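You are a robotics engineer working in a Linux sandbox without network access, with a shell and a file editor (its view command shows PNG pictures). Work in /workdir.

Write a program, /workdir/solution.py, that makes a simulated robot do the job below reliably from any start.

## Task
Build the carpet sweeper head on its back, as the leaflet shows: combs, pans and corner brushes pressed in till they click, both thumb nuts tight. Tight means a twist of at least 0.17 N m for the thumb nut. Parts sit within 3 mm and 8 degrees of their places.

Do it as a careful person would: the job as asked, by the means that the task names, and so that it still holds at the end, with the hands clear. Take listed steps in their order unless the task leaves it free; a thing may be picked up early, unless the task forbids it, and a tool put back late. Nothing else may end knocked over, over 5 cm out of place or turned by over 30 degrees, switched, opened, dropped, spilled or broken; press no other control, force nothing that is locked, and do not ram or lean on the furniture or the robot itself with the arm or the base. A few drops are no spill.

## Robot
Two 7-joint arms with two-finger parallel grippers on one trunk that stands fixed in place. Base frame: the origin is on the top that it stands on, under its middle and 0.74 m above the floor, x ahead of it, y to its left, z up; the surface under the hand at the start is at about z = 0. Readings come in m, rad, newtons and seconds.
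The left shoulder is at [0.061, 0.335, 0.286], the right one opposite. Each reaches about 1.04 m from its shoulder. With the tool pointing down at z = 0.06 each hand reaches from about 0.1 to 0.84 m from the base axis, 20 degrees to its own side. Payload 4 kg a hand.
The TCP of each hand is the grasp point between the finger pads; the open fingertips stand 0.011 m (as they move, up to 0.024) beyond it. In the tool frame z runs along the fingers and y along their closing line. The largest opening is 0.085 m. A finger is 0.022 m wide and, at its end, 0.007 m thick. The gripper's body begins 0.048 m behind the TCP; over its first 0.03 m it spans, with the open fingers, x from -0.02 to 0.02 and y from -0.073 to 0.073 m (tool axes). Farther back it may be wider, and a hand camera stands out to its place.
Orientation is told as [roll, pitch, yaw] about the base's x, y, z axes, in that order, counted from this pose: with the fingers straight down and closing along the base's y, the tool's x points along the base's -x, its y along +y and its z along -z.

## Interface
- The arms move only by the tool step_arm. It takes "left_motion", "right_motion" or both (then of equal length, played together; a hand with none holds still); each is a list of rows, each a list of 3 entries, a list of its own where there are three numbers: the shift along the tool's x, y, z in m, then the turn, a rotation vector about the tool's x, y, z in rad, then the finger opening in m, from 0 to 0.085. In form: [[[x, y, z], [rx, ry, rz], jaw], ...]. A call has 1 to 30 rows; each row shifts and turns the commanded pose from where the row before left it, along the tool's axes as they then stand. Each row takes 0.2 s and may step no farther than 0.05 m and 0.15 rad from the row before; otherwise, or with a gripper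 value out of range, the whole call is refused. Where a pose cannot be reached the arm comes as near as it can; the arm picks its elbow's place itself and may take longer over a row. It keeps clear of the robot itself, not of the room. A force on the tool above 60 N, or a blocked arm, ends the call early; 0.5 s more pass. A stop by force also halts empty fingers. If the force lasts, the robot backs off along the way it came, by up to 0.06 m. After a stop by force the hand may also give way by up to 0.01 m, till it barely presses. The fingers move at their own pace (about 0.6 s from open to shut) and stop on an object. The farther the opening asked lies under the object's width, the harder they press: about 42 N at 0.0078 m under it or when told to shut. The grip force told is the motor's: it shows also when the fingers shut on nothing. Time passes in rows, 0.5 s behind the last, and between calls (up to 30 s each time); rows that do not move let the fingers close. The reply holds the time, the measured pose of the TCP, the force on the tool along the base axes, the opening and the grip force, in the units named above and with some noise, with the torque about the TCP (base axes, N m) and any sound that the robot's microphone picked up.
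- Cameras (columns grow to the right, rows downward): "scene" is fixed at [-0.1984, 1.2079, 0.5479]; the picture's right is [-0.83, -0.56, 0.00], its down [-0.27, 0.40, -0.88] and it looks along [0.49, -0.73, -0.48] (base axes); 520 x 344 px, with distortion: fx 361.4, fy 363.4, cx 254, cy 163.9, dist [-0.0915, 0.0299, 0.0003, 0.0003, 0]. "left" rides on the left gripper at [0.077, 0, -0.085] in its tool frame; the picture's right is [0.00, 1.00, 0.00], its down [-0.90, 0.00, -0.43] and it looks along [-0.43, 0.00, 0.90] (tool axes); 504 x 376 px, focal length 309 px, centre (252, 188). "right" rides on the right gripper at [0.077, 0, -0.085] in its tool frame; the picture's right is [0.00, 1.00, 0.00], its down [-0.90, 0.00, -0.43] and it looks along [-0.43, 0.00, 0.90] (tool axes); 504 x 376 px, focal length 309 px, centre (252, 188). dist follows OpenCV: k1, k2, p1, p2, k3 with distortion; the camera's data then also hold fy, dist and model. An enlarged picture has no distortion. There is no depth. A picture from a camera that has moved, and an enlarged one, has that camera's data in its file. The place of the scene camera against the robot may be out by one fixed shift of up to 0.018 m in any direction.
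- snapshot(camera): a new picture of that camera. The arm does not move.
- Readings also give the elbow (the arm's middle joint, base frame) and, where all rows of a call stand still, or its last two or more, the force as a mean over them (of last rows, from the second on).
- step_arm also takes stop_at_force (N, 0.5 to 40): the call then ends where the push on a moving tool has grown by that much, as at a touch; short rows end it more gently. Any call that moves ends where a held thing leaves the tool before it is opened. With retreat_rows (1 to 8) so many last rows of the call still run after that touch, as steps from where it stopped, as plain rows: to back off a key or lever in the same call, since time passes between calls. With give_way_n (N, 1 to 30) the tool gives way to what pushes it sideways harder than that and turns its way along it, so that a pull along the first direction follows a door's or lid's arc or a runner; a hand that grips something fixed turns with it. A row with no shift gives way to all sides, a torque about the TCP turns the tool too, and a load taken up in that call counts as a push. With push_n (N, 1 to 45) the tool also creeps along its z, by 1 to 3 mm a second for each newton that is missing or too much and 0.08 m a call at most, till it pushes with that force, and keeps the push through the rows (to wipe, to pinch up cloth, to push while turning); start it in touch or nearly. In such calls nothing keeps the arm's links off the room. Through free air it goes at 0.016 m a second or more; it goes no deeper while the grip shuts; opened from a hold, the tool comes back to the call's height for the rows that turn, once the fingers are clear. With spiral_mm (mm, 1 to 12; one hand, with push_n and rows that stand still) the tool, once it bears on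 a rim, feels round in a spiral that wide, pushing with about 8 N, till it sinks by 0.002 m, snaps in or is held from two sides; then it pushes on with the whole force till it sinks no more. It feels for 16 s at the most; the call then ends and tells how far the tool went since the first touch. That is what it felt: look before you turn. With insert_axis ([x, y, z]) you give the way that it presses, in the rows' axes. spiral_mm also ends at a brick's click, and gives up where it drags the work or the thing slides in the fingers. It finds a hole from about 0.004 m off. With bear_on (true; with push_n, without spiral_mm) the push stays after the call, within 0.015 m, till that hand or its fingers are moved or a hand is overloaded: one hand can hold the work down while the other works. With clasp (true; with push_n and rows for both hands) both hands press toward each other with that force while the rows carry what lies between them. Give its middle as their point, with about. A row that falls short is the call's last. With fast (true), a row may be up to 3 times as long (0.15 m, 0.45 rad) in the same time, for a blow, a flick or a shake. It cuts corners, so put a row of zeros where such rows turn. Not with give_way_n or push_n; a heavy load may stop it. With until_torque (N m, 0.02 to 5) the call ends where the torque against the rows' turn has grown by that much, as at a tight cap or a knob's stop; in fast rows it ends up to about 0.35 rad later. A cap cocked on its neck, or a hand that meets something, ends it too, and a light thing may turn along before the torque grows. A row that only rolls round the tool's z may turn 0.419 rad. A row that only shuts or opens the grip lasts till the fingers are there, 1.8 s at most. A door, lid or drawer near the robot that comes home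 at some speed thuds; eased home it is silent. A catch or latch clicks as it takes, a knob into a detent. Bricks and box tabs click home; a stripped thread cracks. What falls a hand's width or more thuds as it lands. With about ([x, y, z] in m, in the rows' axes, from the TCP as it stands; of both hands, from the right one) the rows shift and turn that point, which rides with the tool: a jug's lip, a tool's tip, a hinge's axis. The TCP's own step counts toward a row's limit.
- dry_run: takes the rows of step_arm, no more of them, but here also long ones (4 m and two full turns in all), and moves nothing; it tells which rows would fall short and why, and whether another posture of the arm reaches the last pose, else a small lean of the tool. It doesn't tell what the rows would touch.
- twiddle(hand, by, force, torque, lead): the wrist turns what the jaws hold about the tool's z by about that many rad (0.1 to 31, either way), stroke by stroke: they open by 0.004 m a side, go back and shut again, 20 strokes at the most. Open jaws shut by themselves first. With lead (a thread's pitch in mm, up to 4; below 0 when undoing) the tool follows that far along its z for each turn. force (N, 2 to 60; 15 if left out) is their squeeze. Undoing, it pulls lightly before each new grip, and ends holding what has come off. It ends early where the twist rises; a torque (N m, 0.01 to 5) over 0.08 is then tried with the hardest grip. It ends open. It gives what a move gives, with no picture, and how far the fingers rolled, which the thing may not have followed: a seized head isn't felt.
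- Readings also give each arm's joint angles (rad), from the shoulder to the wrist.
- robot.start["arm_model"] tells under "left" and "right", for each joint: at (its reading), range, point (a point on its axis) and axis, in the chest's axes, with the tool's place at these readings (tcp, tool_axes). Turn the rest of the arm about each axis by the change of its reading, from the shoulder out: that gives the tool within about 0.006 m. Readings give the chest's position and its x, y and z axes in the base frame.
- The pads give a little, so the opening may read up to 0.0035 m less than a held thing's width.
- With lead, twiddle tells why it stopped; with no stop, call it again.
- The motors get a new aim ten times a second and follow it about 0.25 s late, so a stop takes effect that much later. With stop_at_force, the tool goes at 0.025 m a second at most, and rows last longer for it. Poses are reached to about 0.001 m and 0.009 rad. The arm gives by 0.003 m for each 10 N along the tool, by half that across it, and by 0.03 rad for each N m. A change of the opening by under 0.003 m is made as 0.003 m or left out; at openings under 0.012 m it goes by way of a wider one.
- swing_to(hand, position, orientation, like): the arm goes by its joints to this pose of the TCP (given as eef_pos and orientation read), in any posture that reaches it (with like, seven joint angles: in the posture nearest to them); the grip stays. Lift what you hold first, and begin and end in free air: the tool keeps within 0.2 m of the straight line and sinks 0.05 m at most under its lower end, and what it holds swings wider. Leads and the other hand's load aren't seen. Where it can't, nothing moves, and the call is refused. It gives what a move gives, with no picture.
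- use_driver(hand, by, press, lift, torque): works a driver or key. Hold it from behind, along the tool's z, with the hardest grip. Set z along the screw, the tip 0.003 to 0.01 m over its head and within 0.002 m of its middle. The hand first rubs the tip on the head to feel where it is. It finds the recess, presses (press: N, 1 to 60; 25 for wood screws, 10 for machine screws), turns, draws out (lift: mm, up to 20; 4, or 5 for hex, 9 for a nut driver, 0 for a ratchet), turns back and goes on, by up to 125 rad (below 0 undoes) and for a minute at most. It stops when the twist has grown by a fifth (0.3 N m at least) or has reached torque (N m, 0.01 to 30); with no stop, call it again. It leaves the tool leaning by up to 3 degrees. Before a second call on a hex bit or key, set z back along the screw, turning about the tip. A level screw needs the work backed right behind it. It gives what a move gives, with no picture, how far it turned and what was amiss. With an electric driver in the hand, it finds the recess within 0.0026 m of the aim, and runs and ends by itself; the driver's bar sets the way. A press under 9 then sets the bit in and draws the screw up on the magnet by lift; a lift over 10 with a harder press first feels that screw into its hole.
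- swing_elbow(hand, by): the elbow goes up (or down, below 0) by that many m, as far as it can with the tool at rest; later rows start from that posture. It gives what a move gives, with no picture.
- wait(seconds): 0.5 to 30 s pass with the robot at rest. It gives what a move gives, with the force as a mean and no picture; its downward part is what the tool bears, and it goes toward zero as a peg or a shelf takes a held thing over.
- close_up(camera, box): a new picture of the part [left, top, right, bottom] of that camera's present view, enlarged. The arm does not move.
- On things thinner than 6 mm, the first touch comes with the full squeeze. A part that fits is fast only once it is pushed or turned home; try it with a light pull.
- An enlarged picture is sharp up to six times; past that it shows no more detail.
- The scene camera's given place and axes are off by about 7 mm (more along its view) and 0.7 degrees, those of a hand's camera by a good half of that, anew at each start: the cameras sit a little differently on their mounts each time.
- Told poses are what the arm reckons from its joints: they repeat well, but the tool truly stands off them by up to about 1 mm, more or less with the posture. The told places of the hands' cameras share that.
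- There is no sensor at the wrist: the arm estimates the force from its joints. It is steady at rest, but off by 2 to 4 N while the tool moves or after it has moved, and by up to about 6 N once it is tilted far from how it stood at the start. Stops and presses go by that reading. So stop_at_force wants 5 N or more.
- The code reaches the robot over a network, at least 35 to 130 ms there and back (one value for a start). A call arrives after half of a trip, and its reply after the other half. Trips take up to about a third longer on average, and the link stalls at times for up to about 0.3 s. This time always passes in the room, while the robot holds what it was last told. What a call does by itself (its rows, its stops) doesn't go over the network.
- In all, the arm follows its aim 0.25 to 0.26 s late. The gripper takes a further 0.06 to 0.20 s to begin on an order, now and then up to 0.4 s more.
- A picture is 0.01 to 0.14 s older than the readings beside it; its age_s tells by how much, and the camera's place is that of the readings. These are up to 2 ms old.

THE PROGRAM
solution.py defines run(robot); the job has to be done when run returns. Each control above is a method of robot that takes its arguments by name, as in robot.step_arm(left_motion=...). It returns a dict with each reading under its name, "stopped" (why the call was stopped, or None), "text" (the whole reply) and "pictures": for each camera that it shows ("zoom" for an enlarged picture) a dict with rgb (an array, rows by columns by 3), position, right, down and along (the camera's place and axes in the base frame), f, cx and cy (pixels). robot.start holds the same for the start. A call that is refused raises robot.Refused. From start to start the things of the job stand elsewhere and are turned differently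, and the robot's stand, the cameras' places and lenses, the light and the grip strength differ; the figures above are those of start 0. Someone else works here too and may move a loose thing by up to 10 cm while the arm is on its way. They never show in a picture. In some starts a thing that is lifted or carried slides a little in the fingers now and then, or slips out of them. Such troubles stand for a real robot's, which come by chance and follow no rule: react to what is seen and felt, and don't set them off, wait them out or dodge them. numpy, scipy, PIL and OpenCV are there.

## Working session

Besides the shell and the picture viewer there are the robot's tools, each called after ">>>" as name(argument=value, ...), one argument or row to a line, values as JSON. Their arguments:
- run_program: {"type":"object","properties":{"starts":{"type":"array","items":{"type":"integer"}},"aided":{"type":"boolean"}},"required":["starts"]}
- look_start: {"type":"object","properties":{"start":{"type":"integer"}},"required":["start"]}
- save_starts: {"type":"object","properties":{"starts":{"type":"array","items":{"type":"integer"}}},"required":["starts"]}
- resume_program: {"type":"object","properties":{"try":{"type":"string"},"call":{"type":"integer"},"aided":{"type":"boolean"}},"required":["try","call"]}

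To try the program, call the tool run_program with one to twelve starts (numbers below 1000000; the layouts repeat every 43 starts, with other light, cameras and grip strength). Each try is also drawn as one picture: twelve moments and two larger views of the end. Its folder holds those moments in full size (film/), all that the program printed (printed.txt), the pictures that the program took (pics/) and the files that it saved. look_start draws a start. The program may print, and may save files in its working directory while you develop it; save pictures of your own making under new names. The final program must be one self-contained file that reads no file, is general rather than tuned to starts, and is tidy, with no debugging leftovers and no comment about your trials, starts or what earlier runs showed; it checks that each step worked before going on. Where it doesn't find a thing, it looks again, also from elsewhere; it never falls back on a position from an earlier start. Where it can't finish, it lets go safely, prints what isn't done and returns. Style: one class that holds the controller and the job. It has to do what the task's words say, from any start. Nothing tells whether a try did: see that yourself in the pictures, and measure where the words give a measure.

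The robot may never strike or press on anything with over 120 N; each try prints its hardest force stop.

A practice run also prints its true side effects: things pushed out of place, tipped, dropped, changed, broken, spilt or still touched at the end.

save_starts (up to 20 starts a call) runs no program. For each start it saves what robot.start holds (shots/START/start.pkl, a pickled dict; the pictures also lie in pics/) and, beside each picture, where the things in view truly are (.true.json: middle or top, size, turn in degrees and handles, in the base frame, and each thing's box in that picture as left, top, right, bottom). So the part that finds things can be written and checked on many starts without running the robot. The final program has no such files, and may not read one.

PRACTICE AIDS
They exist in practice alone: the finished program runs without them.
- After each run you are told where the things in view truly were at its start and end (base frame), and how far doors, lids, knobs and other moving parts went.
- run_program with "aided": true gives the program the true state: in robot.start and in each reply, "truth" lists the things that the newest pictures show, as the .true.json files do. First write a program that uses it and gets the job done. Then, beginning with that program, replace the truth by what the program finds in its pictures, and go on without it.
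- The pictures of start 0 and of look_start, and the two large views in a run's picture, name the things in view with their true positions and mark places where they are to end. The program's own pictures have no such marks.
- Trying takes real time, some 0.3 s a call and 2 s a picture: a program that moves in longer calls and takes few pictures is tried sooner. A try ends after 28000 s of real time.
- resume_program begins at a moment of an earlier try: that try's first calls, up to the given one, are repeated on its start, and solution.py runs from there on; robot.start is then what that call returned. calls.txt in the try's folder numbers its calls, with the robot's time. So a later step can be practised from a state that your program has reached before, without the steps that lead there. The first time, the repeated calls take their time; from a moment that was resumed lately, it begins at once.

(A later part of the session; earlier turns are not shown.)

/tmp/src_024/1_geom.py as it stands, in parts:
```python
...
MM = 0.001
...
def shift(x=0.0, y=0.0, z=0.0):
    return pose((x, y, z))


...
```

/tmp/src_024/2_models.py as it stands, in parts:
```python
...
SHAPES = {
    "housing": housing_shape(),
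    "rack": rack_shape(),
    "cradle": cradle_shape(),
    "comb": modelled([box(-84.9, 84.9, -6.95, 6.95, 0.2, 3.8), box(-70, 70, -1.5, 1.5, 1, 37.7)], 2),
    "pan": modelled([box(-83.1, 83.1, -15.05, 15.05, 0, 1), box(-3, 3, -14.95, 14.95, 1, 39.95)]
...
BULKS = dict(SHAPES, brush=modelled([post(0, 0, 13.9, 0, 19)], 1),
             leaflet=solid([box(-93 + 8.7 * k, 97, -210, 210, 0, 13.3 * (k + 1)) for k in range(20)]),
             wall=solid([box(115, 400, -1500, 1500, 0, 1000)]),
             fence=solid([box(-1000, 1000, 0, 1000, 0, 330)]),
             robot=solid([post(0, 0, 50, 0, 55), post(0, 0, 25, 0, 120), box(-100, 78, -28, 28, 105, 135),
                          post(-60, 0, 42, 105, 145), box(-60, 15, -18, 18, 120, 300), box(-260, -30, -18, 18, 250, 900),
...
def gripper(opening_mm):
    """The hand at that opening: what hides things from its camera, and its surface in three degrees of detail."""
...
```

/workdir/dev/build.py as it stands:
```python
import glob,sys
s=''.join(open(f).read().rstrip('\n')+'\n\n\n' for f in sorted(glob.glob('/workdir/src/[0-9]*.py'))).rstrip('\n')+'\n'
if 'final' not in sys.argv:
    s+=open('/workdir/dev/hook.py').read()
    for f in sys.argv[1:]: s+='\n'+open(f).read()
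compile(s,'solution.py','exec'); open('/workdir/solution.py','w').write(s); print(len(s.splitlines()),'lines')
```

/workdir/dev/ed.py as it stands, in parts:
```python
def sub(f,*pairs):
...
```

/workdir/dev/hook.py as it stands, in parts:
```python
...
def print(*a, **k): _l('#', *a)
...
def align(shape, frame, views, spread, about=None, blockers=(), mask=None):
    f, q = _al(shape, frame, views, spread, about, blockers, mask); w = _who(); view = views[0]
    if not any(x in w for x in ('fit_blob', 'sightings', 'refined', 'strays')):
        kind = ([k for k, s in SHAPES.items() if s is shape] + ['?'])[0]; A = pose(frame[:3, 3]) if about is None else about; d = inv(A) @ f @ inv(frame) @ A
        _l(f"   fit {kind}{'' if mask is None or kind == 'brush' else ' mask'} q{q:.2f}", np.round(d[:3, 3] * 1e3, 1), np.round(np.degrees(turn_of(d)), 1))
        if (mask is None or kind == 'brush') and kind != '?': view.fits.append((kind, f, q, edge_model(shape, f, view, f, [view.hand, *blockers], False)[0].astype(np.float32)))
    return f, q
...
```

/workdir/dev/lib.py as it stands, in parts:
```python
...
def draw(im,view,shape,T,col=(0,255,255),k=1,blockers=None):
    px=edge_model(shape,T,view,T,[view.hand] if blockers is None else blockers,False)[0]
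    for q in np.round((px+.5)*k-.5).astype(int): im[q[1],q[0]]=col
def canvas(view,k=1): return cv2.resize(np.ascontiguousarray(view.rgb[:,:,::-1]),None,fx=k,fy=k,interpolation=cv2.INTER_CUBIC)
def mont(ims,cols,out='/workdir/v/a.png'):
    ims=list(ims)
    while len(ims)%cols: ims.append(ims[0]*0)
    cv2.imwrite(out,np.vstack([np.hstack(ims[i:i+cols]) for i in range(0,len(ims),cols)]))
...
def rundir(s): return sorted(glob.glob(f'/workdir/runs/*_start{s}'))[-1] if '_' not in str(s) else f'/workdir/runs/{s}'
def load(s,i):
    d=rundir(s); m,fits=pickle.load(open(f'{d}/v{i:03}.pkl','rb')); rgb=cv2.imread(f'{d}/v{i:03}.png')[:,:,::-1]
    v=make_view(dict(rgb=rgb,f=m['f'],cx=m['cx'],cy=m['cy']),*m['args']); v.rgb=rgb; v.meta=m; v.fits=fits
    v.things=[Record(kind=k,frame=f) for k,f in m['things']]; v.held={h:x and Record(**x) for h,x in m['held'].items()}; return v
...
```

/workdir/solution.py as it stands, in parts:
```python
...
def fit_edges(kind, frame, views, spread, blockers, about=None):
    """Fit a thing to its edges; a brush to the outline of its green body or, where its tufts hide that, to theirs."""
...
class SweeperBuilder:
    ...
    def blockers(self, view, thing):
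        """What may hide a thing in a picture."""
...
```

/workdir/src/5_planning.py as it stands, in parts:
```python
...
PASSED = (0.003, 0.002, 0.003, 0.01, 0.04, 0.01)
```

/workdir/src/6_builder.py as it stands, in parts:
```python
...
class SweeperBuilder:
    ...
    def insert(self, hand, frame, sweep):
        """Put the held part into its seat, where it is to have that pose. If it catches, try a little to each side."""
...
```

```bash
cd /workdir && cat > /tmp/t_ho.py <<'E'
import sys; sys.path.insert(0,'/workdir/dev'); from lib import *
import re
cases=[('019_start0',17),('019_start11',12),('019_start11',19),('019_start13',17),('019_start21',12),('019_start21',19),('024_start12',17),('024_start19',17),('024_start22',17),('024_start7',17)]
ims=[]
for r,i in cases:
    v=load(r,i); L=open(rundir(r)+'/log.txt').read().split(f'view {i} ')[1].split('\n')[1]
    kind,f,q,px=v.fits[0]
    print(r,i,L)
    # multi-start along the comb
    giver=[h for h,x in v.held.items() if x][0]; H=v.held[giver]
    tool=f@inv(H.tool_part); bl=[(gripper(round(H.width/MM)).shape,tool)]
    for dx in (-6,-4,-2,0,2,4,6):
        g,s=align(SHAPES[kind],f@shift(dx*MM),[v],PASSED,tool,bl)
        g2,s2=align(SHAPES[kind],f@shift(dx*MM),[v],np.multiply(PASSED,0.3),tool,bl)
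        g3,s3=align(BULKS[kind],f@shift(dx*MM),[v],PASSED,tool,bl,'yellow')
        print('   ',dx,np.round((inv(f)@g)[:3,3]*1e3,1),round(s,2),'| narrow',np.round((inv(f)@g2)[:3,3]*1e3,1),round(s2,2),'| col',np.round((inv(f)@g3)[:3,3]*1e3,1),round(s3,2))
    im=canvas(v); draw(im,v,SHAPES[kind],f,(255,0,0),1,[v.hand]+bl); ims.append(im)
mont(ims,3)
E
OMP_NUM_THREADS=1 python3 /tmp/t_ho.py
```

```text
019_start0 17    fit comb q0.90 [-0.4 -1.3 -0.2] [-0.3  2.2  0.1]
    -6 [-4.3  0.  -4.2] 0.77 | narrow [-5.8  0.  -0.1] 0.63 | col [-2.8  0.3 -2.9] 0.82
    -4 [-0.4  0.  -0.6] 0.98 | narrow [-2.3  0.  -0.5] 0.54 | col [-1.4  0.3 -1.4] 0.9
    -2 [-0.1 -0.  -0.1] 0.9 | narrow [-0.4  0.  -0.2] 0.99 | col [-1.   0.3 -1. ] 0.9
    0 [-0.  -0.  -0.3] 0.9 | narrow [-0.   0.  -0.1] 0.9 | col [-0.4  0.3 -0.3] 0.96
    2 [ 0.  -0.  -0.2] 0.9 | narrow [ 0.4 -0.   0.1] 0.9 | col [-0.3  0.3 -0.2] 0.96
    4 [0.1 0.  0. ] 0.89 | narrow [ 3.1 -0.  -0.1] 0.79 | col [-0.3  0.3 -0.2] 0.96
    6 [ 0.1  0.  -0.1] 0.89 | narrow [ 6.5  0.  -0.1] 0.66 | col [-0.   0.3  0.1] 0.96
019_start11 12    fit comb q0.92 [-1.   1.   0.3] [-0.1  0.   0.2]
    -6 [-6.3 -0.   1.8] 0.54 | narrow [-6.3 -0.   0.2] 0.65 | col [-5.6 -0.1  6.1] 0.53
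    -4 [0.1 0.  0.3] 0.91 | narrow [-4.2 -0.   0.2] 0.55 | col [ 2.4 -0.1  4.7] 0.89
    -2 [ 0.  -0.   0.3] 0.93 | narrow [-0.2 -0.   0. ] 0.94 | col [ 2.8 -0.1  5. ] 0.9
    0 [ 0.  -0.   0.3] 0.93 | narrow [-0. -0.  0.] 0.93 | col [ 3.3 -0.1  5.5] 0.89
    2 [ 0.3 -0.   0.4] 0.85 | narrow [ 0.2 -0.   0.1] 0.92 | col [ 3.7 -0.1  5.9] 0.85
    4 [ 0.1 -0.   0.5] 0.93 | narrow [3.7 0.  0.2] 0.92 | col [ 4.  -0.1  6.3] 0.85
    6 [ 2.9 -0.1  3.1] 0.93 | narrow [ 3.9 -0.   0.3] 0.74 | col [ 4.5 -0.1  6.7] 0.85
019_start11 19    fit comb q0.90 [0.3 1.3 0.1] [ 0.2 -0.1  0.3]
    -6 [-0.3  0.   1.1] 0.9 | narrow [-5.5  0.   0.3] 0.55 | col [0.3 0.  2. ] 0.79
    -4 [-0.1  0.   1. ] 0.83 | narrow [-3.6 -0.   0.2] 0.54 | col [0.3 0.  1.9] 0.84
    -2 [0.  0.  0.7] 0.82 | narrow [-1.2  0.   0. ] 0.67 | col [0.3 0.  2.4] 0.79
    0 [-0.1  0.   1.5] 0.86 | narrow [-0.   0.   0.1] 0.91 | col [0.4 0.  1.7] 0.94
    2 [0.  0.  0.6] 0.83 | narrow [0.2 0.  0.2] 0.98 | col [0.4 0.1 1.6] 0.93
    4 [-0.   0.   1.2] 0.83 | narrow [0.3 0.  0.1] 0.97 | col [0.3 0.  2.5] 0.79
    6 [0.1 0.  0.6] 0.82 | narrow [6.  0.  0.2] 0.44 | col [0.4 0.  1.6] 0.93
019_start13 17    fit comb q0.99 [ 1.5 -2.2  0.5] [ 0.1 -0.3 -0.1]
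    -6 [-5.3 -0.  -1.9] 0.68 | narrow [-5.7 -0.  -0.3] 0.62 | col [-1.1 -0.4  1.2] 0.99
    -4 [ 0.  -0.  -0.4] 1.0 | narrow [-1.6 -0.   0.2] 0.83 | col [-1.  -0.4  1.2] 1.0
    -2 [ 0.1 -0.1 -0.4] 0.99 | narrow [-1.2 -0.   0.2] 0.95 | col [-0.9 -0.4  1. ] 0.99
    0 [ 0.2 -0.  -0.5] 1.0 | narrow [ 0.  -0.  -0.1] 1.0 | col [-0.8 -0.4  1. ] 0.99
    2 [ 0.3 -0.  -0.6] 1.0 | narrow [ 0.6 -0.  -0.5] 0.86 | col [-0.5 -0.4  0.7] 0.9
    4 [ 0.3 -0.  -0.7] 1.0 | narrow [ 2.2 -0.  -0.9] 0.72 | col [ 0.3 -0.4  0. ] 0.89
    6 [ 2.5  0.  -2.6] 0.84 | narrow [ 5.  -0.  -0.5] 0.55 | col [-1.2 -0.4  1.2] 0.95
019_start21 12    fit comb q0.95 [-0.   0.6 -0.5] [ 0.2 -0.1  0.3]
    -6 [-6.5 -0.   1.1] 0.57 | narrow [-6.3  0.   0.2] 0.58 | col [-0.3  0.2  0.1] 0.98
    -4 [0.  0.  0.3] 0.96 | narrow [-2.7  0.   0.1] 0.62 | col [-0.1  0.2  0.5] 0.97
    -2 [0.  0.  0.3] 0.96 | narrow [-0.3  0.  -0.1] 0.95 | col [0.1 0.2 0.6] 0.92
    0 [0.1 0.  0.3] 0.95 | narrow [-0.  0.  0.] 0.96 | col [0.2 0.2 0.7] 0.97
    2 [0.1 0.  0.3] 0.96 | narrow [ 0.5 -0.   0.2] 0.82 | col [0.3 0.2 0.8] 0.98
    4 [ 0.3 -0.   0.6] 0.85 | narrow [4.  0.  0.3] 0.68 | col [0.4 0.2 0.8] 0.92
    6 [0.4 0.  0.7] 0.86 | narrow [5.2 0.  0.4] 0.61 | col [0.4 0.2 0.9] 0.98
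019_start21 19    fit comb q0.97 [ 0.8 -0.5  0.2] [ 0.1 -0.3  0. ]
    -6 [-0.2  0.   0.2] 0.97 | narrow [-5.4  0.   0. ] 0.6 | col [-1.   0.2  0.1] 0.99
    -4 [-0.1  0.   0.1] 0.97 | narrow [-2.5  0.   0.5] 0.56 | col [-0.9  0.2 -0. ] 0.99
    -2 [ 0.3 -0.  -0.4] 0.92 | narrow [-0.6  0.   0.3] 0.93 | col [-0.8  0.2 -0.1] 0.99
    0 [ 0.2  0.  -0.3] 0.92 | narrow [ 0.  -0.  -0.1] 0.98 | col [-0.7  0.2 -0.2] 0.99
    2 [ 0.5 -0.  -0.7] 0.92 | narrow [ 0.8 -0.  -0.5] 0.93 | col [ 1.8  0.2 -1.6] 0.92
    4 [ 0.7 -0.  -0.8] 0.93 | narrow [ 2.4 -0.  -0.9] 0.79 | col [ 2.7  0.1 -2.2] 0.92
    6 [ 0.8 -0.  -1. ] 0.92 | narrow [ 5.3 -0.  -0.3] 0.58 | col [ 4.   0.1 -2.9] 0.92
024_start12 17    fit comb q0.99 [-0.7 -0.3 -0.1] [ 0.   0.1 -0.1]
    -6 [ 0. -0.  0.] 0.98 | narrow [-5.1  0.   0. ] 0.58 | col [-0.1  0.1  1.1] 0.92
    -4 [-0.  -0.  -0.1] 0.99 | narrow [-2.8 -0.  -0. ] 0.59 | col [-0.1  0.   1.2] 0.86
    -2 [-0.  -0.  -0.1] 0.99 | narrow [-0.1 -0.  -0. ] 0.91 | col [-0.1  0.1  1.4] 0.87
    0 [-0.  -0.  -0.1] 0.98 | narrow [-0. -0. -0.] 0.99 | col [-0.1  0.1  1.2] 0.86
    2 [ 0. -0. -0.] 0.99 | narrow [ 0.1 -0.   0. ] 0.99 | col [-0.  0.  1.] 0.92
    4 [ 0.  -0.  -0.1] 0.99 | narrow [ 0.2 -0.   0.1] 0.99 | col [-0.1  0.1  1.1] 0.92
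    6 [ 9.6 -0.   0.5] 0.52 | narrow [ 5.9 -0.   0.1] 0.51 | col [0.  0.  1.1] 0.96
024_start19 17    fit comb q0.94 [-0.2  0.3  0.3] [0.2 0.5 0.3]
    -6 [-0.1 -0.1  0.2] 0.97 | narrow [-6.1  0.  -0.1] 0.53 | col [1.1 0.1 7.3] 0.72
    -4 [0.  0.  0.2] 0.97 | narrow [-0.5 -0.  -0.1] 0.73 | col [1.1 0.1 6.1] 0.7
    -2 [ 0.  -0.   0.2] 0.95 | narrow [-0.1 -0.   0.1] 0.94 | col [1.1 0.1 7.4] 0.76
    0 [ 0.1 -0.   0.1] 0.97 | narrow [ 0. -0.  0.] 0.93 | col [1.1 0.1 7.3] 0.73
    2 [ 0.  -0.   0.1] 0.93 | narrow [0.1 0.  0. ] 0.93 | col [1.  0.1 6.9] 0.69
    4 [ 0.  -0.   0.3] 0.96 | narrow [ 3.2 -0.  -0. ] 0.49 | col [1.1 0.1 7.4] 0.73
    6 [14.2 -0.1 -0.7] 0.61 | narrow [ 6.6 -0.  -0.1] 0.54 | col [1.1 0.1 7.3] 0.73
024_start22 17    fit comb q0.50 [ 3.2  1.1 -0.3] [-0.2 -0.1  0. ]
    -6 [-5.4  0.1 -2.2] 0.53 | narrow [-4.9  0.1 -0.3] 0.53 | col [-6.   0.   1.2] 0.39
    -4 [-1.9  0.  -1.3] 0.57 | narrow [-3.1 -0.  -0.3] 0.52 | col [-4.1  0.   1.3] 0.37
    -2 [-3.   0.  -2.5] 0.58 | narrow [-2.6 -0.  -0.2] 0.6 | col [4.5 0.  1.5] 0.92
    0 [ 3.5 -0.   0.2] 0.73 | narrow [-0.  -0.  -0.1] 0.61 | col [4.5 0.  1.5] 0.91
    2 [ 1.2  0.1 -1.8] 0.52 | narrow [ 3.2 -0.  -0.1] 0.72 | col [4.6 0.  1.5] 0.92
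    4 [ 3.8  0.1 -0.2] 0.57 | narrow [ 3.8 -0.  -0. ] 0.65 | col [4.6 0.  1.5] 0.92
    6 [3.6 0.  0. ] 0.69 | narrow [ 4.   0.  -0.1] 0.63 | col [4.6 0.  1.5] 0.92
024_start7 17    fit comb q0.99 [-1.7  0.3 -0.1] [-0.3  6.5  0.1]
    -6 [-4.4 -0.  -0.5] 0.67 | narrow [-6.6 -0.   0.2] 0.63 | col [ 1.1 -0.1  2.8] 0.87
    -4 [-0.6 -0.  -0.5] 0.99 | narrow [-4.1 -0.  -0.1] 0.62 | col [ 1.2 -0.1  2.8] 0.86
    -2 [-0.4 -0.  -0.4] 0.98 | narrow [-0.6 -0.  -0.3] 0.98 | col [ 1.2 -0.1  2.9] 0.87
    0 [-0.3 -0.  -0.2] 0.99 | narrow [-0.3 -0.  -0.1] 0.98 | col [ 1.2 -0.1  3. ] 0.88
    2 [-0.1 -0.   0. ] 0.94 | narrow [0.2 0.  0.2] 0.95 | col [ 1.3 -0.1  3. ] 0.98
    4 [0.1 0.  0.2] 0.94 | narrow [ 2.  -0.   0.6] 0.48 | col [ 1.9 -0.1  3.6] 0.82
    6 [ 4.2 -0.   0.4] 0.56 | narrow [ 4.7 -0.   0.3] 0.51 | col [ 2.4 -0.1  4.1] 0.82
```

View /workdir/v/a.png

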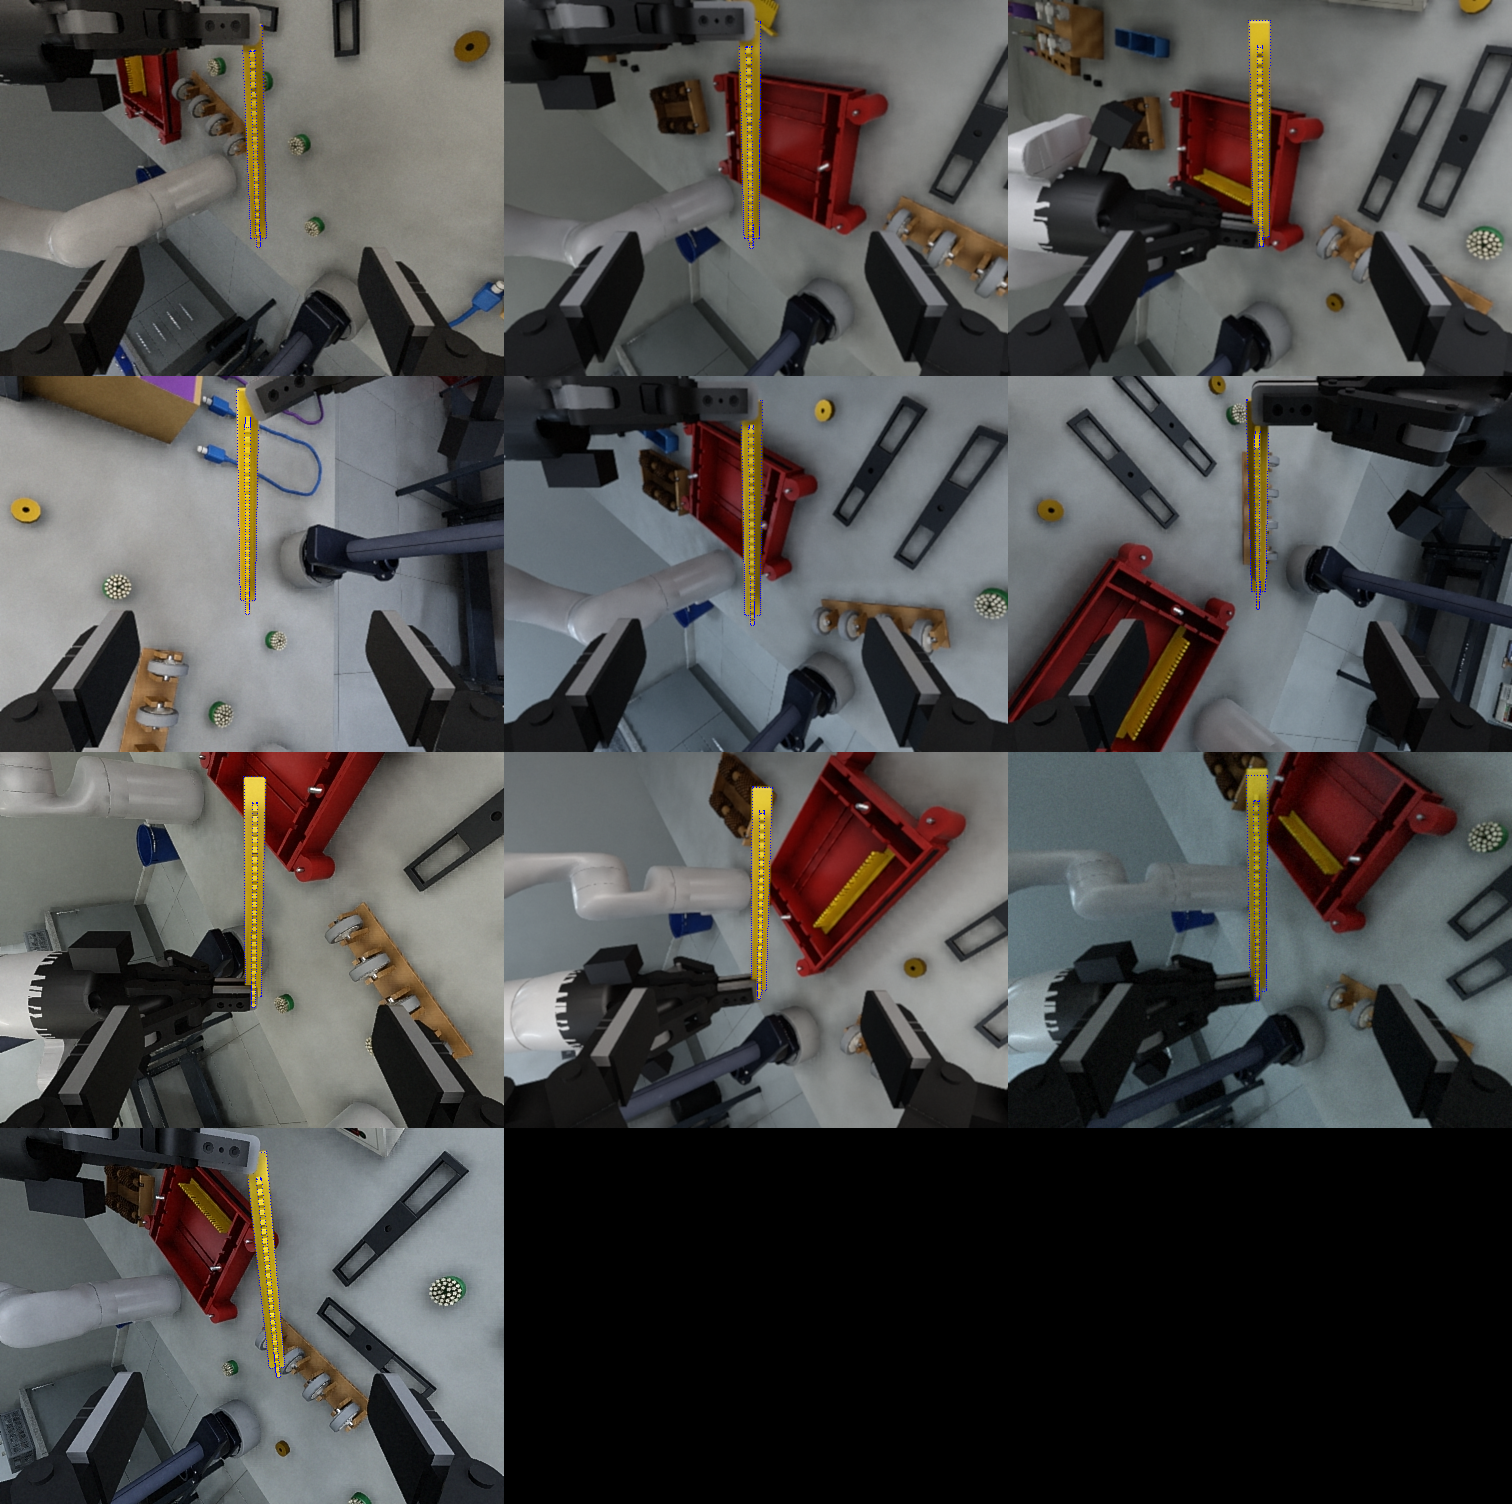

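```bash
cd /workdir && cat dev/ed.py && python3 - <<'E'
import sys; sys.path.insert(0,'dev'); from ed import sub
sub(6,"""        part.frame = self.tool(giver) @ part.tool_part
        part.frame, share = fit_edges(part.kind, part.frame, [view], PASSED, self.blockers(view, part), self.tool(giver))
""","""        expected, blockers = self.tool(giver) @ part.tool_part, self.blockers(view, part)
        fits = [fit_edges(part.kind, expected, [view], np.multiply(PASSED, doubt), blockers, self.tool(giver))
                for doubt in (1, 0.3)]
        part.frame, share = max(fits, key=lambda fit: fit[1])
""")
E
python3 dev/build.py dev/x_log.py && python3 -c "import ast;ast.parse(open('solution.py').read())" && rm -rf runs/019_start{0,2,10,11,13,21} && du -sh runs
```

```text
def sub(f,*pairs):
    import glob
    f=glob.glob(f'/workdir/src/{f}_*.py')[0] if isinstance(f,int) else f
    s=open(f).read()
    for a,b in zip(pairs[::2],pairs[1::2]):
        if isinstance(a,tuple):
            i=s.index(a[0]); j=s.index(a[1],i) if a[1] else len(s); s=s[:i]+b+s[j:]
        else:
            assert a in s,a; s=s.replace(a,b)
    open(f,'w').write(s)
2103 lines
1.3G	runs
```

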